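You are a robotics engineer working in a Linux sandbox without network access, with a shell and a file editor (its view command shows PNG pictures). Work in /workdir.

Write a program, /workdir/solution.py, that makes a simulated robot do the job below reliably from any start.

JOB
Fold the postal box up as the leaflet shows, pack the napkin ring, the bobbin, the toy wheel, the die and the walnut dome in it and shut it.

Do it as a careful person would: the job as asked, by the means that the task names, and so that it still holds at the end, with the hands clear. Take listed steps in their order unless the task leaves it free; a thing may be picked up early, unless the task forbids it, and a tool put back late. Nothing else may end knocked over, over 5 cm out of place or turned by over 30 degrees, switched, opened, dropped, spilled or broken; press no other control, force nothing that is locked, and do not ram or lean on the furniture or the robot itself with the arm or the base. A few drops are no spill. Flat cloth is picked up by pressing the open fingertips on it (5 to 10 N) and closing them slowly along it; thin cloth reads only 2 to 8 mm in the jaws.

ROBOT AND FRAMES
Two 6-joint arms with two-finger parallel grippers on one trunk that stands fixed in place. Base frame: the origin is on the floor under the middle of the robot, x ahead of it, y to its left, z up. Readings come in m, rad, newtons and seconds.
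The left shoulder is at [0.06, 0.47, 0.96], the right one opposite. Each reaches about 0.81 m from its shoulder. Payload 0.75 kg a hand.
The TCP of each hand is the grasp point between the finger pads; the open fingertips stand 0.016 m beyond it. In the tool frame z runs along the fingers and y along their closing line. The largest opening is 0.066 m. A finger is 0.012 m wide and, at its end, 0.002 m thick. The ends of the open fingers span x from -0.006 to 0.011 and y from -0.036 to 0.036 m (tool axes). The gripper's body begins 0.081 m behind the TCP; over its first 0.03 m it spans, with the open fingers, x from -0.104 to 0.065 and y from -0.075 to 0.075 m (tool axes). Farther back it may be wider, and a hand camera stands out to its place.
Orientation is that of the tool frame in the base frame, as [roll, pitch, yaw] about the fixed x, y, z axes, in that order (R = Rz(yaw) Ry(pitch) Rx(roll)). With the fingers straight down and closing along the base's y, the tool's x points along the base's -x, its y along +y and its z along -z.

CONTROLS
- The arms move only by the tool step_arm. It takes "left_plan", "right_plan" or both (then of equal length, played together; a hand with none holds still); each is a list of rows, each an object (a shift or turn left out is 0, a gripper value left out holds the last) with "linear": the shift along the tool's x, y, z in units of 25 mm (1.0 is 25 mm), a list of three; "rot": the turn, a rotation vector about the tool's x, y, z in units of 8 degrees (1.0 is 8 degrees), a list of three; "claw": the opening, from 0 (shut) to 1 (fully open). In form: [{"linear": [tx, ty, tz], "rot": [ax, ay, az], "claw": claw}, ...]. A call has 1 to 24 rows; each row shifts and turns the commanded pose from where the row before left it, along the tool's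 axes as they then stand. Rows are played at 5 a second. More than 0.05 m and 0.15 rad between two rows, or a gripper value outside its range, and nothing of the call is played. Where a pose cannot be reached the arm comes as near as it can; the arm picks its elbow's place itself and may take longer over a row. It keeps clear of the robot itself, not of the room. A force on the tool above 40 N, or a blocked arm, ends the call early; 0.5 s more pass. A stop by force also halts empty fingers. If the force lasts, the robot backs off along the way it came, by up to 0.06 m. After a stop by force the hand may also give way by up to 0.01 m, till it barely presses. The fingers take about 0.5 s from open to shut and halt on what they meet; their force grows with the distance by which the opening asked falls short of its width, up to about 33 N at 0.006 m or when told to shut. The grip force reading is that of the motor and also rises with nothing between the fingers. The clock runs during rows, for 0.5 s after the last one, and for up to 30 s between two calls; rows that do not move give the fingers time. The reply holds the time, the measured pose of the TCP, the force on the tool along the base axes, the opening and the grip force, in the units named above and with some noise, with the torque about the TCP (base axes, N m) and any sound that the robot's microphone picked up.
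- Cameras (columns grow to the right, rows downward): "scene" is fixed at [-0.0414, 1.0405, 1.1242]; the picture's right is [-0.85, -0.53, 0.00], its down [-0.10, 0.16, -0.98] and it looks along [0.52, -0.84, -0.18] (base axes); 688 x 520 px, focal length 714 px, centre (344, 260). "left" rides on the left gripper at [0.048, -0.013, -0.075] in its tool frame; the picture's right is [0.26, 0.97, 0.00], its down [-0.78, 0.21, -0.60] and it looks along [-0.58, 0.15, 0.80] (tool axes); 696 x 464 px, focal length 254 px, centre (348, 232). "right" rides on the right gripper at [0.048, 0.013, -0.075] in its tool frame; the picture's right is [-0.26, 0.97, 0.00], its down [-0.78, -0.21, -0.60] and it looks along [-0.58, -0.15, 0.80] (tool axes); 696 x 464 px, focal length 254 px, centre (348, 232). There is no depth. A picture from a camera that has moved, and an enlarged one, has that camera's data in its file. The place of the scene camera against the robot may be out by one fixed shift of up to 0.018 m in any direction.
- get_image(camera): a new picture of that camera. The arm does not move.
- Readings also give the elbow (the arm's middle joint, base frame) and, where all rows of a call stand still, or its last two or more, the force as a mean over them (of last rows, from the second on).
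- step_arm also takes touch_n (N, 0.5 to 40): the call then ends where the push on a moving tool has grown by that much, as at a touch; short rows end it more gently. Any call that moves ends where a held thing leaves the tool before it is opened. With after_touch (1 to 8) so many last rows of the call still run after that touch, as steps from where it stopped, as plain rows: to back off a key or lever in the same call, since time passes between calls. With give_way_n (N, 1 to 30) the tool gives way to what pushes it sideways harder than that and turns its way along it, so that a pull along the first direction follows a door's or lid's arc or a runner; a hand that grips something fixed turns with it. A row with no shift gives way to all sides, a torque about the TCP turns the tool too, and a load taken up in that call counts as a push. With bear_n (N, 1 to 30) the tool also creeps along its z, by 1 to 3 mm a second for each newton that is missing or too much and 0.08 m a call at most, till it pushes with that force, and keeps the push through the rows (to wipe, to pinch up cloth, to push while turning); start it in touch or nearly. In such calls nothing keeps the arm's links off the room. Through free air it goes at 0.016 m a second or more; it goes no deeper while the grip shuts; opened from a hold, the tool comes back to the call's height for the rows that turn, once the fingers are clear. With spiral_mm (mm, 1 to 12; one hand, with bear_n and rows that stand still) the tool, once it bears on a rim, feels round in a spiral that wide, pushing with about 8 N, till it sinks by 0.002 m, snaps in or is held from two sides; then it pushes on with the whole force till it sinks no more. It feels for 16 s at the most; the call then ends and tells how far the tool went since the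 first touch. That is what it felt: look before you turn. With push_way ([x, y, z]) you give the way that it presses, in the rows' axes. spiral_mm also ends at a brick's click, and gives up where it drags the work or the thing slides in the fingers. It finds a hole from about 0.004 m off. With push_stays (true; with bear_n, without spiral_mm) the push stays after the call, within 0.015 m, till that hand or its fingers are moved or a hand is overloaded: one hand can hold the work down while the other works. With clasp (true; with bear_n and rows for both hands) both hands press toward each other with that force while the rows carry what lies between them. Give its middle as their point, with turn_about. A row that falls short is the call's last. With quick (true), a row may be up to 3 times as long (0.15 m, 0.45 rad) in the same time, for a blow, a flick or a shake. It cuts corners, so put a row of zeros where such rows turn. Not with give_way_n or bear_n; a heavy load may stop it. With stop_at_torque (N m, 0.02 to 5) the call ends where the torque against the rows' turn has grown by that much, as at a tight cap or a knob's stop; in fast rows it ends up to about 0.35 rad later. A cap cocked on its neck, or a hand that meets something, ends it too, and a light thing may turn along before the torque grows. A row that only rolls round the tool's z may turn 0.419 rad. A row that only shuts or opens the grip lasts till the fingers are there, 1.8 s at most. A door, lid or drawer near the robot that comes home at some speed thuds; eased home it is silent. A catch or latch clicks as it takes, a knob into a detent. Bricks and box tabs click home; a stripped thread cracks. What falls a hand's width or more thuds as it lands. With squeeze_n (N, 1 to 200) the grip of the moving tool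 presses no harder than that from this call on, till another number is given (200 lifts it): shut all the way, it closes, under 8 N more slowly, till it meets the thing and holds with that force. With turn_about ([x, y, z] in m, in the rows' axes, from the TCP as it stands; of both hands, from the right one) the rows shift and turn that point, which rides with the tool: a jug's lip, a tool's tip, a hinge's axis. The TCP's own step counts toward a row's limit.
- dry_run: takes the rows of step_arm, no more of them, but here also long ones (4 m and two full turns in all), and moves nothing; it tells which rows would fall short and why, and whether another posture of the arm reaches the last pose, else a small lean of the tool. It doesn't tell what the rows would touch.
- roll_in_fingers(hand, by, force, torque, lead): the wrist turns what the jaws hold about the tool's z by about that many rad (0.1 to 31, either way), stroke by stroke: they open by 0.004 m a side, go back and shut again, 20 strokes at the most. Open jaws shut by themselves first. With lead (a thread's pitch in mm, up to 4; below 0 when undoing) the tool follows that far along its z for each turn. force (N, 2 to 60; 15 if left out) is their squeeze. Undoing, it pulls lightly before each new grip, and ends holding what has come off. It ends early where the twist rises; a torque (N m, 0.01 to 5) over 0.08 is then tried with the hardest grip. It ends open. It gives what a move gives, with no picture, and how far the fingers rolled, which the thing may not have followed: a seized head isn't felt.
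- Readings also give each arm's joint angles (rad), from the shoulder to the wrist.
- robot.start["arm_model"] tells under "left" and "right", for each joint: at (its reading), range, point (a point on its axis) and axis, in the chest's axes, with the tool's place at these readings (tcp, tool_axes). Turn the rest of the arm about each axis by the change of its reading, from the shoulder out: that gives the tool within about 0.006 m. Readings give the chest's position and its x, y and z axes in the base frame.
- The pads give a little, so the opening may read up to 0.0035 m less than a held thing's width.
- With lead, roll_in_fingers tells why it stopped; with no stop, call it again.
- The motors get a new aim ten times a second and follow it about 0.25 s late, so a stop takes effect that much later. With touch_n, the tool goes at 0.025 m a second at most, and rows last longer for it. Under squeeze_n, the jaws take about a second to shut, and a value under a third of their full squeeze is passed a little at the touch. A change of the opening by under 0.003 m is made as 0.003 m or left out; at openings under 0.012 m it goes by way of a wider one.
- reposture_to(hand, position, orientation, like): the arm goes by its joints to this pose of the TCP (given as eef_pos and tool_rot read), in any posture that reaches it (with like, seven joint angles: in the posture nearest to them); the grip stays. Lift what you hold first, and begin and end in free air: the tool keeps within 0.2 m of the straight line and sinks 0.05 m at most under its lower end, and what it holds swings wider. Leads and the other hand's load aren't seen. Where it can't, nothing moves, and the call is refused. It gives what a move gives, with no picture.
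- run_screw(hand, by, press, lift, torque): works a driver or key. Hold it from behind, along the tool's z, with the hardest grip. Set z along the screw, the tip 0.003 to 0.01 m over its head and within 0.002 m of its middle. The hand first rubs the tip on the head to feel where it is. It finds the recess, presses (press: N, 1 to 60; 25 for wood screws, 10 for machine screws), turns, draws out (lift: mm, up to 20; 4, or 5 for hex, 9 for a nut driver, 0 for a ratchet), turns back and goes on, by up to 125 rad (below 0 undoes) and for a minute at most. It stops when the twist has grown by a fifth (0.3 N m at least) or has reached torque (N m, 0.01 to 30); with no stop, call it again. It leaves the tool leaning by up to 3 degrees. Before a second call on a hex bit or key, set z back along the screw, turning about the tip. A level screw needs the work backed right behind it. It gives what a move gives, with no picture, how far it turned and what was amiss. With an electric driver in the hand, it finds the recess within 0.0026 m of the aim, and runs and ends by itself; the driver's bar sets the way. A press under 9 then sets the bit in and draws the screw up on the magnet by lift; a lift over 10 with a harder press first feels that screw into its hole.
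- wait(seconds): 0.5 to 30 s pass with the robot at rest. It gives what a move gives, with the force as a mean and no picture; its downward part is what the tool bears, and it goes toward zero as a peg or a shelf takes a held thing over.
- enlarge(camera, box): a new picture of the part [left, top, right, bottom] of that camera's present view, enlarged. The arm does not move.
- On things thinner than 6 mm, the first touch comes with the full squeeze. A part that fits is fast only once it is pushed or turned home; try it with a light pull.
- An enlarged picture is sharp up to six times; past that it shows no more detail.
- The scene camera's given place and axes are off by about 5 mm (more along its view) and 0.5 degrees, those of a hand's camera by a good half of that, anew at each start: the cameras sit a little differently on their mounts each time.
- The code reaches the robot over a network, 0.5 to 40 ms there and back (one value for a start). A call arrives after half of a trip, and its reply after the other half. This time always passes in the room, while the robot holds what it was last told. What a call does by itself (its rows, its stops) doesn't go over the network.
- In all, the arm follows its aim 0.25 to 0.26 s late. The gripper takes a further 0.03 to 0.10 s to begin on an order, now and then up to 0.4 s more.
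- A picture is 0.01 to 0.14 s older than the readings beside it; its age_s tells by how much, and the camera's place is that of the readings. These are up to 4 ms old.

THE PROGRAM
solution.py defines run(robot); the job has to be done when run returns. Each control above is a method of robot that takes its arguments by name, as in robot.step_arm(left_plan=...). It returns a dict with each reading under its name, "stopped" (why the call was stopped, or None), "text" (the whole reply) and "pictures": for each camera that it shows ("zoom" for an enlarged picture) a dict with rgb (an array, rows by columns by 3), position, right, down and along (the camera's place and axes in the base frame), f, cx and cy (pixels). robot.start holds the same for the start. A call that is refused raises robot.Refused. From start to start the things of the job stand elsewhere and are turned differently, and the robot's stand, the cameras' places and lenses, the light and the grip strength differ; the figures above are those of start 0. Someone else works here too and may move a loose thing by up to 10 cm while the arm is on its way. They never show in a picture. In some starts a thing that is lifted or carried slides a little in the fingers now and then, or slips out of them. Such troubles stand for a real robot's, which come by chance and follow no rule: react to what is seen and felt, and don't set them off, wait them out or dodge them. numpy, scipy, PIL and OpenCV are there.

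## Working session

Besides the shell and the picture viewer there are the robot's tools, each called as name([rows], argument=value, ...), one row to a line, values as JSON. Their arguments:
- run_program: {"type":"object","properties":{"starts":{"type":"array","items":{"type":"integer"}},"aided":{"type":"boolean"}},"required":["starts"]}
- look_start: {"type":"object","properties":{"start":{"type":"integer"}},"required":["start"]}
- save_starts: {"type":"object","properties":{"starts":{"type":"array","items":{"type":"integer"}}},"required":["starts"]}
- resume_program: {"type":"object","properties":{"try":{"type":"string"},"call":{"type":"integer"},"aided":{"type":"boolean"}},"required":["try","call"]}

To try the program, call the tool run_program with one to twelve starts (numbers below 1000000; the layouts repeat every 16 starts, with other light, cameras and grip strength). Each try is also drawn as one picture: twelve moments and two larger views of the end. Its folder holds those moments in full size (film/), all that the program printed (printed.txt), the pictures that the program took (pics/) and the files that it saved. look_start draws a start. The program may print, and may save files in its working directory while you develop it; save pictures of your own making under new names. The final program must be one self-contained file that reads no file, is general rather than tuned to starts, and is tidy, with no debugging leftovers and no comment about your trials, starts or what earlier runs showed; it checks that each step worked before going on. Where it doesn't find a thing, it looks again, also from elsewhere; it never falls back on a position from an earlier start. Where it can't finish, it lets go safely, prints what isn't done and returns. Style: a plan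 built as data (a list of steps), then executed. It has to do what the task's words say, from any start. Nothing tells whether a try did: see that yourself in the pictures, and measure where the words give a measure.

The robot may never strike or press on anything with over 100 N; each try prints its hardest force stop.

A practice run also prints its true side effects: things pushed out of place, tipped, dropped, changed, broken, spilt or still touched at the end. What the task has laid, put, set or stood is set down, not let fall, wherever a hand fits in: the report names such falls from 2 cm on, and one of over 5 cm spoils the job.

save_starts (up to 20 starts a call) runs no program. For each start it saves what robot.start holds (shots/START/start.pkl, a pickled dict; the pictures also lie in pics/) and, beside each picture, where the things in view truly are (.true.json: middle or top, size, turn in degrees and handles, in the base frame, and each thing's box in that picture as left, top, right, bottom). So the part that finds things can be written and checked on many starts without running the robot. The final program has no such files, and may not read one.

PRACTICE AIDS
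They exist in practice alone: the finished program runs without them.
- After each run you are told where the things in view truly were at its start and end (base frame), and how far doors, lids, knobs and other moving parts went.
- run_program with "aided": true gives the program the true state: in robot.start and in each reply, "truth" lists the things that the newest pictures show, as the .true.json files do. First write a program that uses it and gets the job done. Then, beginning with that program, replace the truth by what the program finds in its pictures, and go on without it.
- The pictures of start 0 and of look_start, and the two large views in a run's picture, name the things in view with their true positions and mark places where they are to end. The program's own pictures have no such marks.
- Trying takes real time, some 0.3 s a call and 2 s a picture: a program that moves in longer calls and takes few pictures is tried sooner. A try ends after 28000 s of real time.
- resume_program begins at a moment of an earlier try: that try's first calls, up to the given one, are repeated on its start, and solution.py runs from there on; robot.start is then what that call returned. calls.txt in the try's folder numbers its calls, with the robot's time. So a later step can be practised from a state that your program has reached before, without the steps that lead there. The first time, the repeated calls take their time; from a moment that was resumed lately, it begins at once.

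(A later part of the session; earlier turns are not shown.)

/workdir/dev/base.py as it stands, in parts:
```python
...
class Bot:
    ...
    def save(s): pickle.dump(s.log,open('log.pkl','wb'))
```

```bash
cd /workdir && cut -c1-260 runs/116_start42/out.txt; cat src/g_survey.py
```

```text
   T 4 {box: (0.258, -0.25, 43.0, 0), napkin ring: (0.496, -0.037, 0.754, 0), bobbin: (0.514, 0.044, 0.756, 0), toy wheel: (0.485, -0.138, 0.75, 0), die: (0.576, 0.009, 0.755, 0), walnut dome: (0.561, -0.088, 0.754, 0)}
  6 look: no fit
  8 look: no fit
  12 look: no fit
  16 look: no fit
  20 look: no fit
Traceback (most recent call last):
  File "/workdir/dev/rig.py", line 117, in whole
    try: survey(w)
         ~~~~~~^^^
  File "/workdir/src/h_things.py", line 171, in survey
    views, names = first_looks(world), list(ITEMS)
                   ~~~~~~~~~~~^^^^^^^
  File "/workdir/src/g_survey.py", line 105, in first_looks
    raise Failed("the blank can't be made out")
lib.Failed: the blank can't be made out


# ---------------------------------------------------------------- finding the box and the table

CELL = 4 * MM
SHAPE = 100                                                     # half the side of a shape's mask, cells
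GRID = np.stack([*np.meshgrid(np.arange(-0.1, 1.1, CELL), np.arange(-0.9, 0.9, CELL), indexing="ij")], -1)
GRID = np.dstack([GRID, np.full(GRID.shape[:2], TABLE)])


def on_table(view, c, R, image):
    """An image as it lies on the table's plane, and which cells of it the picture shows."""
    px, depth = project(view.pic, c, R, GRID)
    mx, my = px.astype("f4").transpose(2, 0, 1)
    hidden = cv2.remap(view.hidden, mx, my, cv2.INTER_NEAREST, borderValue=1)
    mx[depth < 0.02] = -9
    return cv2.remap(image, mx, my, cv2.INTER_LINEAR), (hidden == 0) & (depth > 0.02)


def best_spot(evidence, shapes, allowed):
    """The best (score, cell, key) at which a shape covers evidence and has none round it. Shapes are masks by key."""
    rows, columns = (np.flatnonzero(allowed.any(k)) for k in (1, 0))
    window, best = np.s_[rows[0]:rows[-1] + 1, columns[0]:columns[-1] + 1], (-1, None, None)
    padded = cv2.copyMakeBorder(evidence.astype("f4"), *[SHAPE] * 4, cv2.BORDER_CONSTANT)
    padded = padded[rows[0]:rows[-1] + 1 + 2 * SHAPE, columns[0]:columns[-1] + 1 + 2 * SHAPE]
    for key, mask in shapes:
        ring = grown(mask, 5) - mask
        pattern = (mask / max(mask.sum(), 1) - ring / max(ring.sum(), 1)).astype("f4") / 2
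        score = np.where(allowed[window], cv2.matchTemplate(padded, pattern, cv2.TM_CCORR), -1)
        if score.max() > best[0]:
            best = score.max(), GRID[window].reshape(-1, 3)[score.argmax(), :2], key
    return best


def shape(polygons):
    mask = np.zeros((2 * SHAPE + 1,) * 2, "u1")
    for pts in polygons:
        cv2.fillPoly(mask, [np.round((pts[:, 1::-1] / CELL + SHAPE) * 8).astype("i4")], 1, shift=3)
    return mask


def search_box(view, c, R, angles, near, span, swing):
    """The box's place, within a span and a swing of another, that fits a picture best; with a score up to 1."""
    def shadow(heading):
        t, B = box_frame([*near[:2], heading])
        pts = [(PANELS[name]["poly"] @ E[:, :2].T + at) @ B.T + t for name, (E, at) in frames.items()]
        return heading, shape(c - t + (p - c) * ((c[2] - TABLE) / np.maximum(c[2] - p[:, 2:], 0.02)) for p in pts)

    frames, step = panel_frames(angles), 3 if swing < 90 else 6
    headings = near[2] + np.arange(-swing, swing + 1, step) * DEG
    allowed = np.linalg.norm(GRID[..., :2] - near[:2], axis=2) <= span
    score, at, heading = best_spot(on_table(view, c, R, view.evidence)[0], map(shadow, headings), allowed)
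    return score, np.r_[at, heading]


def finger_mask(view, arm, opening):
    """Where a hand's fingers are in its picture."""
    pts = fingers_at(np.zeros(3), np.eye(3), opening)
    return view.drawn(*arm.mount, np.split(pts, 2))


def overlook(world, hand, pts, worth, reach, lowest=0.0):
    """Go where a hand's camera shows the most of these points of the table. Gives the view and how well each shows."""
    arm, best = world.arms[hand], (0, None, None)
    screens = ROBOT + world.obstacles(hand)[len(world.fixed):]
    near = world.vantages(hand, worth @ pts / worth.sum(), reach, (0, 15, 30, 45), lowest)
    for pose, far in near[::len(near) // 150 + 1]:
        c, R = world.camera(hand, pose)
        px, depth = project(arm.view.pic, c, R, pts)
        x, y = np.clip(px, 0, arm.view.size - 1).astype(int).T
        shows = (px > 15).all(1) & (px < arm.view.size - 15).all(1) & (depth > 0) & (arm.view.hidden[y, x] == 0)
        shows &= distance(c + (pts - c)[:, None] * np.linspace(0.5, 0.93, 6)[:, None], screens).min(1) > 0
        shows = shows * ramp((c[2] - TABLE) / np.linalg.norm(pts - c, axis=1), 0.45, 0.9)
        best = max(best, (shows @ worth / worth.sum() / (1 + 0.08 * far), pose, shows), key=lambda option: option[0])
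    if best[1] is None:
        return None, 0 * worth
    world.travel(hand, best[1])
    return View(world.picture(hand)), best[2]


def first_looks(world):
    """Find the blank and look the table over from high above, since nothing else is known yet."""
    for hand, arm in world.arms.items():
        pic = world.robot.start["pictures"][hand]
        arm.mount, arm.view = fit_mount(pic, hand, arm.width)[0], View(pic)
        arm.view.hidden = grown(finger_mask(arm.view, arm, OPEN), 12)
        arm.swing([arm.q - [0, 0.25, 0, 0, 0, 0], arm.joints_for(*rest_pose(hand)[:2])])
    world.place[:] = 0.4, 0, 0
    world.search_scene()
    t, B = box_frame(world.place)
    away = np.sign(B[0, 1])                                     # the side of the blank that is far from the robot
    world.fixed = ROBOT + [block((-1, away * 0.2, 0), (1, away, 1), B, t), block((-1, -1, 0), (1, 1, 0.01), B, t)]
    pts = np.array([(u, v * away, 0) for u in np.arange(-0.3, 0.6, 0.05) for v in np.arange(-0.2, 0.35, 0.05)])
    blank, views = (np.abs(pts[:, 1]) < 0.13) & (pts[:, 0] < 0.2), []
    near, far = sorted(HANDS, key=lambda hand: np.linalg.norm(shoulder(hand) - t))
    worth = 1 + 2.0 * blank + 2.0 * (np.hypot(pts[:, 0] - 0.2, pts[:, 1] - 0.2 * away) < 0.11)
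    for hand in (near, near, far, near, far):
        if len(views) < 3:
            world.rest(world.arms[hand].other.hand)
            view, shows = overlook(world, hand, placed(pts, *box_frame(world.place)), worth + 0.7 * blank, 0.44, 1.05)
            if view and world.match(hand, view):
                views.append((hand, world.arms[hand].q, view))
            worth = worth * (1 - 0.9 * shows)
    if not views:
        raise Failed("the blank can't be made out")
    return views


def table_map(world, views):
    """For each cell of the table's plane: 1 if a view shows the table's blue, -1 if not; and the blue's slope."""
    t, B = box_frame(world.place)
    blank = shape((PANELS[name]["poly"] @ E[:, :2].T + at) @ B.T for name, (E, at) in panel_frames(world.angles).items())
    blank = cv2.warpAffine(blank, np.c_[np.eye(2), (t - GRID[0, 0])[1::-1] / CELL - SHAPE], GRID.shape[1::-1])
    found, slope = np.full(blank.shape, np.nan), np.zeros(GRID.shape)
    for hand, q, view in views:
        rgb = np.log(cv2.GaussianBlur(view.pic["rgb"].astype("f4"), (0, 0), 1.5) + 4)
        blue, shown = on_table(view, *world.camera(hand, world.arms[hand].pose(q)), rgb @ np.float32([-1, -1, 2]))
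        beside = blue[shown & (grown(blank, 7) > grown(blank, 2))]
        if len(beside):
            blue = np.clip(blue - np.percentile(beside, 65), -0.35, 0)
            found = np.fmax(found, np.where(shown, 2 * ramp(blue, -0.22, -0.08) - 1, np.nan))
            slope[..., :2] += np.dstack(np.gradient(blue)) * (grown(~shown | blank, 2) == 0)[..., None]
    return np.where(grown(blank, 2), 0, np.nan_to_num(found)), slope


def edge_towards(pts, slope, way, least, most):
    """How clearly, and how far out in a direction, the blue ends along a straight line."""
    drop = np.histogram(pts @ way, np.arange(least, most, CELL), weights=-slope @ way)[0]
    drop = np.convolve(drop, np.hanning(7), "same")
    return drop.max(), least + (drop.argmax() + 0.5) * CELL


def find_room(world, views):
    """The table's edges, the wall behind it, what stands beyond its ends, and the leaflet."""
    (found, slope), (t, B) = table_map(world, views), box_frame(world.place)
    close = slope.any(2) & (np.abs((GRID - t) @ B) < (0.75, 0.55, 1)).all(2)
    pts, slope, away = (GRID - t)[close], slope[close], np.sign(B[0, 1])

    def edges(angle):
        along, across = level(angle), level(angle + np.pi / 2) * away
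        return np.array([edge_towards(pts, slope, *line) for line in (
            (-across, 0.06, 0.35), (across, 0.24, 0.5), (along, 0.25, 0.75), (-along, 0.3, 0.75))]).T

    angle = max(world.place[2] + np.arange(-25, 25.1, 0.5) * DEG, key=lambda a: edges(a)[0].sum())
    (clear, (before, behind, *ends)), depth = edges(angle), 0.48
    behind = behind if clear[1] > 10 and abs(before + behind - depth) < 0.05 else depth - before
    ends = [sign * (end if sure > 10 else 0.6) for sign, end, sure in zip((-1, 1), ends[::-1], clear[:1:-1])]
    B, low, high = turn(UP * angle), -away * before, away * behind
    world.table = block((ends[0], low, -0.2), (ends[1], high, 0.3), B, t)
    world.fixed = ROBOT + [block((-2, high, -0.3), (2, high + away, 2), B, t)]
    world.fixed += [block((end + sign * 0.01, low, -1), (end + sign, high, 0.11), B, t) for end, sign in zip(ends, (-1, 1))]
    foot = np.array([(-0.21, 0, 0), (0.21, 0, 0), (0.21, 0.06, 0), (-0.21, 0.06, 0)])
    headings = angle + (away < 0) * np.pi + np.arange(-12, 13) * DEG
    depth = (GRID - t) @ B[:, 1] * away
    score, at, heading = best_spot(-found, [(a, shape([foot @ turn(UP * a).T])) for a in headings],
                                   (depth > 0.1) & (depth < behind - 0.05) & (np.abs((GRID - t) @ B[:, 0]) < 0.3))
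    world.fixed.append(block((-0.21, -0.15, 0), (0.21, 0, 0.31), turn(UP * (heading + np.pi)) @ turn(X_ * 32 * DEG), np.r_[at, TABLE]))
    note_room(found, angle, before, behind, ends, score, at, heading)
```

```bash
cd /workdir; ls runs | tail -15; wc -l src/*.py; cat runs/116_start42/out.txt | head -60
```

```text
115_start40
115_start46
115_start48
116_start36
116_start41
116_start42
116_start43
116_start44
116_start45
116_start47
116_start49
116_start50
116_start55
116_start56
116_start62
    91 src/a_math.py
    95 src/b_card.py
   243 src/c_vision.py
   302 src/d_arm.py
   156 src/e_space.py
   316 src/f_world.py
   158 src/g_survey.py
   179 src/h_things.py
   269 src/i_fold.py
   673 src/j_two.py
   213 src/k_items.py
   344 src/l_plan.py
    89 src/m_run.py
  3128 total
   T 4 {box: (0.258, -0.25, 43.0, 0), napkin ring: (0.496, -0.037, 0.754, 0), bobbin: (0.514, 0.044, 0.756, 0), toy wheel: (0.485, -0.138, 0.75, 0), die: (0.576, 0.009, 0.755, 0), walnut dome: (0.561, -0.088, 0.754, 0)}
  6 look: no fit
  8 look: no fit
  12 look: no fit
  16 look: no fit
  20 look: no fit
Traceback (most recent call last):
  File "/workdir/dev/rig.py", line 117, in whole
    try: survey(w)
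         ~~~~~~^^^
  File "/workdir/src/h_things.py", line 171, in survey
    views, names = first_looks(world), list(ITEMS)
                   ~~~~~~~~~~~^^^^^^^
  File "/workdir/src/g_survey.py", line 105, in first_looks
    raise Failed("the blank can't be made out")
lib.Failed: the blank can't be made out
```

```bash
cd /workdir; cat src/g_survey.py
```

```text
# ---------------------------------------------------------------- finding the box and the table

CELL = 4 * MM
SHAPE = 100                                                     # half the side of a shape's mask, cells
GRID = np.stack([*np.meshgrid(np.arange(-0.1, 1.1, CELL), np.arange(-0.9, 0.9, CELL), indexing="ij")], -1)
GRID = np.dstack([GRID, np.full(GRID.shape[:2], TABLE)])


def on_table(view, c, R, image):
    """An image as it lies on the table's plane, and which cells of it the picture shows."""
    px, depth = project(view.pic, c, R, GRID)
    mx, my = px.astype("f4").transpose(2, 0, 1)
    hidden = cv2.remap(view.hidden, mx, my, cv2.INTER_NEAREST, borderValue=1)
    mx[depth < 0.02] = -9
    return cv2.remap(image, mx, my, cv2.INTER_LINEAR), (hidden == 0) & (depth > 0.02)


def best_spot(evidence, shapes, allowed):
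    """The best (score, cell, key) at which a shape covers evidence and has none round it. Shapes are masks by key."""
    rows, columns = (np.flatnonzero(allowed.any(k)) for k in (1, 0))
    window, best = np.s_[rows[0]:rows[-1] + 1, columns[0]:columns[-1] + 1], (-1, None, None)
    padded = cv2.copyMakeBorder(evidence.astype("f4"), *[SHAPE] * 4, cv2.BORDER_CONSTANT)
    padded = padded[rows[0]:rows[-1] + 1 + 2 * SHAPE, columns[0]:columns[-1] + 1 + 2 * SHAPE]
    for key, mask in shapes:
        ring = grown(mask, 5) - mask
        pattern = (mask / max(mask.sum(), 1) - ring / max(ring.sum(), 1)).astype("f4") / 2
        score = np.where(allowed[window], cv2.matchTemplate(padded, pattern, cv2.TM_CCORR), -1)
        if score.max() > best[0]:
            best = score.max(), GRID[window].reshape(-1, 3)[score.argmax(), :2], key
    return best


def shape(polygons):
    mask = np.zeros((2 * SHAPE + 1,) * 2, "u1")
    for pts in polygons:
        cv2.fillPoly(mask, [np.round((pts[:, 1::-1] / CELL + SHAPE) * 8).astype("i4")], 1, shift=3)
    return mask


def search_box(view, c, R, angles, near, span, swing):
    """The box's place, within a span and a swing of another, that fits a picture best; with a score up to 1."""
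    def shadow(heading):
        t, B = box_frame([*near[:2], heading])
        pts = [(PANELS[name]["poly"] @ E[:, :2].T + at) @ B.T + t for name, (E, at) in frames.items()]
        return heading, shape(c - t + (p - c) * ((c[2] - TABLE) / np.maximum(c[2] - p[:, 2:], 0.02)) for p in pts)

    frames, step = panel_frames(angles), 3 if swing < 90 else 6
    headings = near[2] + np.arange(-swing, swing + 1, step) * DEG
    allowed = np.linalg.norm(GRID[..., :2] - near[:2], axis=2) <= span
    score, at, heading = best_spot(on_table(view, c, R, view.evidence)[0], map(shadow, headings), allowed)
    return score, np.r_[at, heading]


def finger_mask(view, arm, opening):
    """Where a hand's fingers are in its picture."""
    pts = fingers_at(np.zeros(3), np.eye(3), opening)
    return view.drawn(*arm.mount, np.split(pts, 2))


def overlook(world, hand, pts, worth, reach, lowest=0.0):
    """Go where a hand's camera shows the most of these points of the table. Gives the view and how well each shows."""
    arm, best = world.arms[hand], (0, None, None)
    screens = ROBOT + world.obstacles(hand)[len(world.fixed):]
    near = world.vantages(hand, worth @ pts / worth.sum(), reach, (0, 15, 30, 45), lowest)
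    for pose, far in near[::len(near) // 150 + 1]:
        c, R = world.camera(hand, pose)
        px, depth = project(arm.view.pic, c, R, pts)
        x, y = np.clip(px, 0, arm.view.size - 1).astype(int).T
        shows = (px > 15).all(1) & (px < arm.view.size - 15).all(1) & (depth > 0) & (arm.view.hidden[y, x] == 0)
        shows &= distance(c + (pts - c)[:, None] * np.linspace(0.5, 0.93, 6)[:, None], screens).min(1) > 0
        shows = shows * ramp((c[2] - TABLE) / np.linalg.norm(pts - c, axis=1), 0.45, 0.9)
        best = max(best, (shows @ worth / worth.sum() / (1 + 0.08 * far), pose, shows), key=lambda option: option[0])
    if best[1] is None:
        return None, 0 * worth
    world.travel(hand, best[1])
    return View(world.picture(hand)), best[2]


def first_looks(world):
    """Find the blank and look the table over from high above, since nothing else is known yet."""
    for hand, arm in world.arms.items():
        pic = world.robot.start["pictures"][hand]
        arm.mount, arm.view = fit_mount(pic, hand, arm.width)[0], View(pic)
        arm.view.hidden = grown(finger_mask(arm.view, arm, OPEN), 12)
        arm.swing([arm.q - [0, 0.25, 0, 0, 0, 0], arm.joints_for(*rest_pose(hand)[:2])])
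    world.place[:] = 0.4, 0, 0
    world.search_scene()
    t, B = box_frame(world.place)
    away = np.sign(B[0, 1])                                     # the side of the blank that is far from the robot
    world.fixed = ROBOT + [block((-1, away * 0.2, 0), (1, away, 1), B, t), block((-1, -1, 0), (1, 1, 0.01), B, t)]
    pts = np.array([(u, v * away, 0) for u in np.arange(-0.3, 0.6, 0.05) for v in np.arange(-0.2, 0.35, 0.05)])
    blank, views = (np.abs(pts[:, 1]) < 0.13) & (pts[:, 0] < 0.2), []
    near, far = sorted(HANDS, key=lambda hand: np.linalg.norm(shoulder(hand) - t))
    worth = 1 + 2.0 * blank + 2.0 * (np.hypot(pts[:, 0] - 0.2, pts[:, 1] - 0.2 * away) < 0.11)
    for hand in (near, near, far, near, far):
        if len(views) < 3:
            world.rest(world.arms[hand].other.hand)
            view, shows = overlook(world, hand, placed(pts, *box_frame(world.place)), worth + 0.7 * blank, 0.44, 1.05)
            if view and world.match(hand, view):
                views.append((hand, world.arms[hand].q, view))
            worth = worth * (1 - 0.9 * shows)
    if not views:
        raise Failed("the blank can't be made out")
    return views


def table_map(world, views):
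    """For each cell of the table's plane: 1 if a view shows the table's blue, -1 if not; and the blue's slope."""
    t, B = box_frame(world.place)
    blank = shape((PANELS[name]["poly"] @ E[:, :2].T + at) @ B.T for name, (E, at) in panel_frames(world.angles).items())
    blank = cv2.warpAffine(blank, np.c_[np.eye(2), (t - GRID[0, 0])[1::-1] / CELL - SHAPE], GRID.shape[1::-1])
    found, slope = np.full(blank.shape, np.nan), np.zeros(GRID.shape)
    for hand, q, view in views:
        rgb = np.log(cv2.GaussianBlur(view.pic["rgb"].astype("f4"), (0, 0), 1.5) + 4)
        blue, shown = on_table(view, *world.camera(hand, world.arms[hand].pose(q)), rgb @ np.float32([-1, -1, 2]))
        beside = blue[shown & (grown(blank, 7) > grown(blank, 2))]
        if len(beside):
            blue = np.clip(blue - np.percentile(beside, 65), -0.35, 0)
            found = np.fmax(found, np.where(shown, 2 * ramp(blue, -0.22, -0.08) - 1, np.nan))
            slope[..., :2] += np.dstack(np.gradient(blue)) * (grown(~shown | blank, 2) == 0)[..., None]
    return np.where(grown(blank, 2), 0, np.nan_to_num(found)), slope


def edge_towards(pts, slope, way, least, most):
    """How clearly, and how far out in a direction, the blue ends along a straight line."""
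    drop = np.histogram(pts @ way, np.arange(least, most, CELL), weights=-slope @ way)[0]
    drop = np.convolve(drop, np.hanning(7), "same")
    return drop.max(), least + (drop.argmax() + 0.5) * CELL


def find_room(world, views):
    """The table's edges, the wall behind it, what stands beyond its ends, and the leaflet."""
    (found, slope), (t, B) = table_map(world, views), box_frame(world.place)
    close = slope.any(2) & (np.abs((GRID - t) @ B) < (0.75, 0.55, 1)).all(2)
    pts, slope, away = (GRID - t)[close], slope[close], np.sign(B[0, 1])

    def edges(angle):
        along, across = level(angle), level(angle + np.pi / 2) * away
        return np.array([edge_towards(pts, slope, *line) for line in (
            (-across, 0.06, 0.35), (across, 0.24, 0.5), (along, 0.25, 0.75), (-along, 0.3, 0.75))]).T

    angle = max(world.place[2] + np.arange(-25, 25.1, 0.5) * DEG, key=lambda a: edges(a)[0].sum())
    (clear, (before, behind, *ends)), depth = edges(angle), 0.48
    behind = behind if clear[1] > 10 and abs(before + behind - depth) < 0.05 else depth - before
    ends = [sign * (end if sure > 10 else 0.6) for sign, end, sure in zip((-1, 1), ends[::-1], clear[:1:-1])]
    B, low, high = turn(UP * angle), -away * before, away * behind
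    world.table = block((ends[0], low, -0.2), (ends[1], high, 0.3), B, t)
    world.fixed = ROBOT + [block((-2, high, -0.3), (2, high + away, 2), B, t)]
    world.fixed += [block((end + sign * 0.01, low, -1), (end + sign, high, 0.11), B, t) for end, sign in zip(ends, (-1, 1))]
    foot = np.array([(-0.21, 0, 0), (0.21, 0, 0), (0.21, 0.06, 0), (-0.21, 0.06, 0)])
    headings = angle + (away < 0) * np.pi + np.arange(-12, 13) * DEG
    depth = (GRID - t) @ B[:, 1] * away
    score, at, heading = best_spot(-found, [(a, shape([foot @ turn(UP * a).T])) for a in headings],
                                   (depth > 0.1) & (depth < behind - 0.05) & (np.abs((GRID - t) @ B[:, 0]) < 0.3))
    world.fixed.append(block((-0.21, -0.15, 0), (0.21, 0, 0.31), turn(UP * (heading + np.pi)) @ turn(X_ * 32 * DEG), np.r_[at, TABLE]))
    note_room(found, angle, before, behind, ends, score, at, heading)
```

```bash
cd /workdir; cat src/f_world.py
```

```text
# ---------------------------------------------------------------- what the robot knows

LOCAL = np.r_[[0.7 * MM] * 3, [0.2 * DEG] * 3]                  # pose error that changes from place to place
ARM_ERRORS = np.r_[np.array([1.2, 0.6, 0.9, 3.5, 2, 3]) * DEG, [1 * MM] * 3, [2.5 * MM] * 3, LOCAL]
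HANDS = ("left", "right")
SIGHT = unit([-0.13, 0, 1])                                     # where a hand camera sees clear of the fingers
ITEMS = {"napkin ring": (42, 28), "bobbin": (34, 32), "toy wheel": (41, 20), "die": (30, 30),
         "walnut dome": (40, 28)}                               # width and height, mm


def arm_covariance(hand):
    """The covariance of an arm's errors. Its joints' offsets turn the hand far more than they shift it."""
    P, J = np.diag(ARM_ERRORS ** 2), forward(hand, np.array([0.7, 0.6, 1.4, 0, 1.1, 0.7]))[2][:3]
    shift = np.c_[J, np.zeros((3, 12))]
    return P - P @ shift.T @ np.linalg.solve(shift @ P @ shift.T + np.eye(3) * (5 * MM) ** 2, shift @ P)


def box_frame(place):
    """Origin and axes of the box frame for a place (x, y, heading), or for many."""
    x, y, heading = np.moveaxis(np.asarray(place, float), -1, 0)
    c, s, zero = np.cos(heading), np.sin(heading), 0 * x
    B = np.stack([np.stack(row, -1) for row in ((c, -s, zero), (s, c, zero), (zero, zero, zero + 1))], -2)
    return np.stack([x, y, zero + TABLE + HALF], -1), B


def rest_pose(hand):
    return tool_at(np.r_[shoulder(hand)[:2] + (0.22, 0), 1.08], -UP, Y_, 0, OPEN)


def item_solid(name, at, floor=TABLE):
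    width, height = np.array(ITEMS[name]) * MM
    radius = width / 2 * (1.35 if name == "die" else 1)
    return block((-radius, -radius, 0), (radius, radius, height), origin=np.r_[at[:2], floor], corner=radius)


def spreads(angles, free, spread):
    """How far each panel may be from where it is believed to be."""
    loose = {NAMES[k] for name in free for k in CARRIED[name]} | {name for name in angles if abs(angles[name]) > 4 * DEG}
    return np.array([spread if name in free else 4 if "ear" in name and PANELS[name]["parent"] in loose else
                     1.2 if name in loose else 0.4 for name in NAMES[1:]]) * DEG


class World:
    """The arms, the box and the things round it; one filter follows the arms' errors and the box's place."""

    def __init__(self, robot):
        self.robot = robot
        self.x = np.zeros(39)
        self.P = block_diag(*map(arm_covariance, HANDS), np.zeros((3, 3)))
        self.arms = {hand: Arm(robot, hand, self.x[18 * k:18 * k + 18]) for k, hand in enumerate(HANDS)}
        self.arms["left"].other, self.arms["right"].other = self.arms["right"], self.arms["left"]
        self.angles = dict.fromkeys(NAMES[1:], 0.0)
        self.table = None                                       # the top as a solid
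        self.fixed = list(ROBOT)                                # solids to keep clear of
        self.items = {}                                         # x, y and turn of each thing that lies on the table
        self.packed = {}                                        # the same of each that lies in the box, box frame
        self.casts = {}                                         # of each camera's pictures

    @property
    def place(self):
        return self.x[36:]

    def to_base(self, pose):
        t, B = box_frame(self.place)
        return (t + B @ pose[0], B @ pose[1], *pose[2:])

    def to_box(self, pose):
        t, B = box_frame(self.place)
        return ((pose[0] - t) @ B, B.T @ pose[1], *pose[2:])

    def point_in_box(self, at):
        t, B = box_frame(self.place)
        return (at - t) @ B

    def boxed(self, at):
        """Whether a place of the table lies between the box's four walls."""
        return self.angles["front wall"] > 60 * DEG and np.abs(self.point_in_box(np.r_[at[:2], 0])[:2]).max() < 0.078

    def disturbed(self, shift=5 * MM, spin=2 * DEG):
        """The box may have moved by about so much."""
        self.P[36:, 36:] += np.diag([shift, shift, spin]) ** 2

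    def record(self, name, at):
        """Record where a thing is, on the table or in the box."""
        self.items[name] = at
        if self.boxed(at):
            self.packed[name] = np.r_[self.point_in_box(self.items.pop(name) * [1, 1, 0])[:2], at[2] - self.place[2]]

    def contents(self):
        """Where the things in the box are in the base frame."""
        return {name: at @ box_frame(self.place)[1].T + self.place for name, at in self.packed.items()}

    def camera(self, hand, pose=None):
        """Where a hand's camera is, or would be at a pose of the tool."""
        arm = self.arms[hand]
        p, R = pose[:2] if pose else arm.pose()
        return p + R @ arm.mount[0], R @ arm.mount[1]

    def picture(self, hand):
        """A new picture with its colour cast, which stays near that camera's usual one."""
        pic, casts = self.robot.get_image(camera=hand)["pictures"][hand], self.casts.setdefault(hand, [])
        casts.append(cast_of(pic))
        return {**pic, "cast": np.clip(casts[-1], np.median(casts) - 0.04, np.median(casts) + 0.04)}

    def fit(self, hand, view, angles, free=(), spread=8):
        """Fit the card's silhouette in a hand's picture. Gives the fit and what the filter needs to take it in."""
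        arm, k = self.arms[hand], 18 * HANDS.index(hand)
        keep, arm.travel, near = np.exp(-arm.travel / 0.7), 0.0, slice(k + 12, k + 18)
        self.x[near] *= keep
        self.P[near] *= keep
        self.P[:, near] *= keep
        self.P[near, near] += np.diag(LOCAL ** 2) * (1 - keep ** 2)
        (p, R), (t, B), c = arm.pose(), box_frame(self.place), self.camera(hand)[0]
        H, lever = np.zeros((6, 39)), np.eye(6)
        lever[:3, 3:] = -skew(c - p)
        H[:, k:k + 6], H[:, near] = lever @ forward(hand, arm.q)[2], lever
        H[:3, k + 6:k + 9], H[:3, k + 9:k + 12] = R, np.eye(3)
        H[0, 36] = H[1, 37] = H[5, 38] = -1
        H[:3, 38] = -cross(UP, c - t)
        H = np.vstack([B.T @ H[:3], B.T @ H[3:]])
        prior = np.diag(np.r_[np.zeros(6), spreads(angles, free, spread)] ** 2)
        prior[:6, :6] = S = H @ self.P @ H.T + np.diag([0.2 * MM] * 3 + [0.05 * DEG] * 3) ** 2
        fit = view.fit(*self.to_box(self.camera(hand)), angles, prior)
        return fit and dict(fit, gain=self.P @ H.T @ np.linalg.inv(S), prior=S)

    def take_in(self, fit):
        self.x += fit["gain"] @ fit["x"][:6]
        self.P -= fit["gain"] @ (fit["prior"] - fit["cov"][:6, :6]) @ fit["gain"].T
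        self.angles = fit["angles"]

    # ---- moves in free air

    def obstacles(self, hand, but=None, arms=True, thick=4 * MM):
        """All solids that this arm has to keep clear of; with no thickness given to the card, the box is left out."""
        t, B = box_frame(self.place)
        solids = [(t + B @ c, B @ R, half, 0) for c, R, half, _ in panel_solids(self.angles, thick)]
        solids = self.fixed + (solids + [item_solid(*item) for item in self.contents().items()]) * (thick > 0)
        solids += [item_solid(name, at) for name, at in self.items.items() if name != but]
        return solids + self.other_arm(hand) * arms

    def other_arm(self, hand):
        other = self.arms[hand].other
        links = link_points(other.hand, other.q, *other.pose())
        return [block(at - 0.035, at + 0.035) for at in links] + hand_solids(*other.pose(), other.width)

    def crowded(self, hand, pose):
        """Whether the other arm is in the way of a hand that goes to this pose."""
        return distance(placed(BODY, *pose[:2]), self.other_arm(hand)).min() < 0.05

    def gaps(self, hand, p, R, opening):
        """How far the arm stays from everything at each of these tool poses."""
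        solids = self.obstacles(hand)
        pts = np.concatenate([placed(BODY, p, R), fingers_at(p, R, opening)], -2)
        links = link_points(hand, np.nan_to_num(self.arms[hand].joints_for(p, R)), p, R)
        return np.minimum(np.minimum(distance(pts, solids), pts[..., 2] - TABLE).min(-1),
                          distance(links, solids).min(-1) - 0.035)

    def travel(self, hand, pose):
        """Bring a hand to a pose (p, R, opening) of the base frame, over whatever stands between."""
        arm = self.arms[hand]
        start, end = arm.goal, arm.joints_for(*pose[:2])
        if np.isnan(end).any():
            raise Failed(f"out of the {hand} arm's reach")
        best = None
        for up in (0, 0.12, 0.25, 0.4, 0.6, 0.85):
            for back in (0, 0.35, 0.7)[:3 if up else 1]:
                lift = up * np.array([0, -1, back, 0, 0.3 * back, 0])
                corners = np.array([start, lifted(start, lift), lifted(end, lift), end])
                qs = np.vstack([np.linspace(a, b, int(np.abs(b - a).max() / 0.06) + 2)
                                for a, b in zip(corners, corners[1:])])
                p, R = (np.array(part) for part in zip(*map(arm.pose, qs)))
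                gaps = self.gaps(hand, p, R, max(arm.width, pose[2]))
                ends = np.min([gaps[k] + 0.3 * np.linalg.norm(p - p[k], axis=1) + 0.015 * np.abs(qs - qs[k]).max(1)
                               for k in (0, -1)], 0)
                short = (np.minimum(ends - 3 * MM, 35 * MM) - gaps).max()
                if best is None or short < best[0] - 2 * MM:
                    best = short, gaps.min() - min(gaps[0], gaps[-1], 0), corners[1:]
            if best[0] <= 0:
                break
        if best[1] < -2 * MM:
            raise Failed(f"the {hand} arm has no free way")
        arm.swing(best[2], pose[2])

    def passage(self, hand, name, start, end, lowest, slack=0.0):
        """Poses that carry a thing between two holds, round the raised lid and no higher than need be, to a least height."""
        arm, solids = self.arms[hand], self.obstacles(hand, name, arms=False)
        (p0, R0), (p1, R1), ups = start, end, np.array([15, 30, 46, 62]) * MM
        spin = wrap(np.arctan2(*(R1 @ R0.T)[1::-1, 0]))
        tip0, tip1, ts = p0 + R0 @ TIP, p1 + R1 @ TIP, np.linspace(0, 1, 25)[:, None]
        side, best = cross(UP, unit(tip1 - tip0 + 1e-6)), (-9, None)
        for bulge, whole in product((0, 0.06, -0.06, 0.12, -0.12, 0.2, -0.2), (0, -np.sign(spin))):
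            tips = tip0 + (tip1 - tip0) * ts + side * bulge * np.sin(np.pi * ts)
            R = box_frame(ts * UP * (spin + 2 * np.pi * whole))[1] @ R0
            p = tips - R @ TIP + ups[:, None, None] * UP
            load = tips * [1, 1, 0] + (TABLE + ups[:, None, None] + 0.034) * UP
            gaps = np.min([distance(placed(BODY, p, R), solids).min(2) - 0.012, distance(load, solids) - 0.034,
                           distance(fingers_at(p, R, ITEMS[name][0] * MM), solids).min(2) - 0.005], 0)
            k = np.minimum(gaps, 0.005).argmax(0)
            k[-1] = max(k[-1], np.searchsorted(ups, lowest))
            k = np.max([np.pad(k, 2, "edge")[n:n + len(k)] for n in range(5)], 0), np.arange(len(k))
            q = arm.joints_for(p[k], R)
            if joint_margin(q) > -0.05 - 5 * slack and np.abs(q[-1] - arm.joints_for(p[k][-1], R1)).max() < 0.1:
                score = min(gaps[k].min(), 0.004) - 0.01 * abs(bulge) - 0.002 * abs(whole)
                best = max(best, (score, list(zip(p[k], R))), key=lambda option: option[0])
            if best[0] > 0.003:
                break
        return best[1] if best[0] > -0.012 - slack else None

    def rest(self, hand):
        """Draw an arm back over the robot's deck."""
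        if np.linalg.norm(self.arms[hand].pose()[0] - rest_pose(hand)[0]) > 0.03 and not self.arms[hand].load:
            self.travel(hand, rest_pose(hand))

    def vantages(self, hand, target, reach, tilts, lowest=0.0):
        """Tool poses from which a hand's camera sees a point from so far, with how far the joints have to go."""
        arm = self.arms[hand]
        sights = [leaning(tilt * DEG, level(side * DEG)) for tilt in tilts for side in range(0, 360, 30 if tilt else 360)]
        clear = axes(SIGHT, arm.mount[1][:, 0]).T
        R = np.array([axes(sight, level(yaw * DEG)) @ clear for sight in sights for yaw in range(0, 360, 20)])
        p = target - reach * R @ SIGHT - R @ arm.mount[0]
        q = arm.joints_for(p, R)
        far = (np.abs(q - arm.goal) * [1, 1, 1, 0.5, 0.5, 0.5]).max(1)
        i = np.flatnonzero((joint_margin(q[:, None]) > 0.08) & (p[:, 2] > lowest))
        i = i[self.gaps(hand, p[i], R[i], OPEN) > 0.025] if len(i) else i
        return [((p[k], R[k], OPEN), far[k]) for k in i[np.argsort(far[i])]]

    # ---- looking at the box

    def explain(self, hand, view, free, spread):
        """The better of two fits: from the believed angles, and from those that cover most of the card."""
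        fit = self.fit(hand, view, self.angles, free, spread)
        if free and (spread > 5 or not (fit and fit["sound"])):
            camera = (fit["c"], fit["R"]) if fit and fit["sound"] else self.to_box(self.camera(hand))
            angles = view.scan(*camera, fit["angles"] if fit and fit["sound"] else self.angles, list(free))
            other = self.fit(hand, view, angles, free, 8)
            if other and (not fit or (other["sound"], other["cover"] - 150) > (fit["sound"], fit["cover"])
                          or other["cover"] > 1.12 * fit["cover"] + 300):
                return other
        return fit

    def match(self, hand, view, free=(), spread=8, searches=((0.04, 9), (0.14, 45))):
        """Take in what a picture shows of the box, searching for it if need be. Tells whether it was made out."""
        fit, kept = self.explain(hand, view, free, spread), (self.place.copy(), self.P.copy())
        for span, swing in searches:
            if fit and fit["sound"]:
                break
            score, place = search_box(view, *self.camera(hand), self.angles, kept[0], span, swing)
            if score > 0.25:
                self.place[:] = place
                self.disturbed(12 * MM, 4 * DEG)
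                fit = self.explain(hand, view, free, spread)
                if not (fit and fit["sound"] and fit["count"] > 70):
                    fit, self.place[:], self.P = None, kept[0], kept[1].copy()
        seen(self, hand, fit, free)
        if fit and fit["sound"]:
            self.take_in(fit)
        return bool(fit and fit["sound"])

    def look(self, hand, free=(), held=()):
        """Check and refine the box's place from where the hand is; held are the bodies in its fingers."""
        view, was = View(self.picture(hand)), self.place.copy()
        view.hide(grown(view.drawn(*self.camera(hand), held), 10))
        if not self.match(hand, view, free, 3):
            card, ground = view.cover(*self.to_box(self.camera(hand)), self.angles)
            if ground > 0.2 * card + 1000:
                raise Moved("the box is not where it was")
        if np.linalg.norm((self.place - was) * [1, 1, 0.15]) > 0.022:
            raise Moved("the box has moved")

    def viewpoints(self, hand, free):
        """Poses to see the box from, first those that tell most about its place and these panels' angles."""
        arm, options, (t, B) = self.arms[hand], [], box_frame(self.place)
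        sprung = {**self.angles, "back wall": 45 * DEG, "lid": 25 * DEG}         # a lid that has not stayed shut
        states = [self.angles] + [sprung] * ("lid" in free and bool(self.packed))
        watched = np.isin(EDGE_PANEL, CARRIED[free[-1]] if free else range(8))
        pts = np.vstack([edge_points(angles, watched)[0] for angles in states])
        screens = [((c - t) @ B, B.T @ R, *size) for c, R, *size in self.fixed + self.other_arm(hand)]
        sweep = [block((-0.3, -0.08, 0), (0.1, 0.08, 0.22), B, t)] * ("lid" in free)
        for reach in (0.24, 0.32):
            near = self.vantages(hand, t + B @ pts.mean(0) * 0.8, reach, (0, 18, 36, 52), TABLE + 0.11)
            near = [(pose, far) for pose, far in near if distance(fingers_at(*pose), sweep).min() > 0][:130]
            for pose, far in near[:10] + near[10::3]:
                camera = self.to_box(self.camera(hand, pose))
                options.append((sum(arm.view.doubt(*camera, angles, free, screens) for angles in states) + 0.8 * far, pose))
        return sorted(options, key=lambda option: option[0])

    def inspect(self, hand, free=()):
        """Measure the box's place and these panels' angles, from elsewhere and with the other hand if need be."""
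        tried = []
        for attempt, hand in enumerate([hand, hand, self.arms[hand].other.hand, hand]):
            if attempt:
                self.rest(self.arms[hand].other.hand)
            if attempt == 3:
                self.rest(hand)
                self.search_scene()
            options = [option for option in self.viewpoints(hand, free)
                       if all(np.linalg.norm(option[1][0] - at) > 0.1 for at in tried[-2:] * (attempt < 3))]
            if options:
                self.travel(hand, options[0][1])
                tried.append(options[0][1][0])
                believed = self.angles                          # a view chosen for quite other angles is not trusted
                if measure(self, hand, free, options[0][0]) and (
                        attempt or all(abs(self.angles[name] - believed[name]) < 20 * DEG for name in free)):
                    return
        raise Failed("the box can't be made out")

    def search_scene(self):
        """Find the box anew with the scene camera."""
        view = View(self.picture("scene"))
        score, place = search_box(view, *stated_camera(view.pic), self.angles, self.place, 0.9, 180)
        if score < 0.2:
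            raise Failed("the box is not to be seen")
        self.place[:] = place
        self.disturbed(40 * MM, 8 * DEG)
```

```bash
cd /workdir; ls runs/116_start42; python - <<'E'
from PIL import Image
import glob
fs=sorted(glob.glob('runs/116_start42/p0*.png'))
print(fs)
ims=[Image.open(f).convert('RGB').resize((696,464)) for f in fs[:6]]
W=Image.new('RGB',(696*2,464*3))
for i,im in enumerate(ims): W.paste(im,((i%2)*696,(i//2)*464))
W.save('/tmp/v.png')
E
```

```text
calls.txt
film
film.png
log.pkl
out.txt
p0004.png
p0006.png
p0008.png
p0012.png
p0016.png
p0020.png
pics
pics.pkl
printed.txt
shots.pkl
solution.py
['runs/116_start42/p0004.png', 'runs/116_start42/p0006.png', 'runs/116_start42/p0008.png', 'runs/116_start42/p0012.png', 'runs/116_start42/p0016.png', 'runs/116_start42/p0020.png']
```

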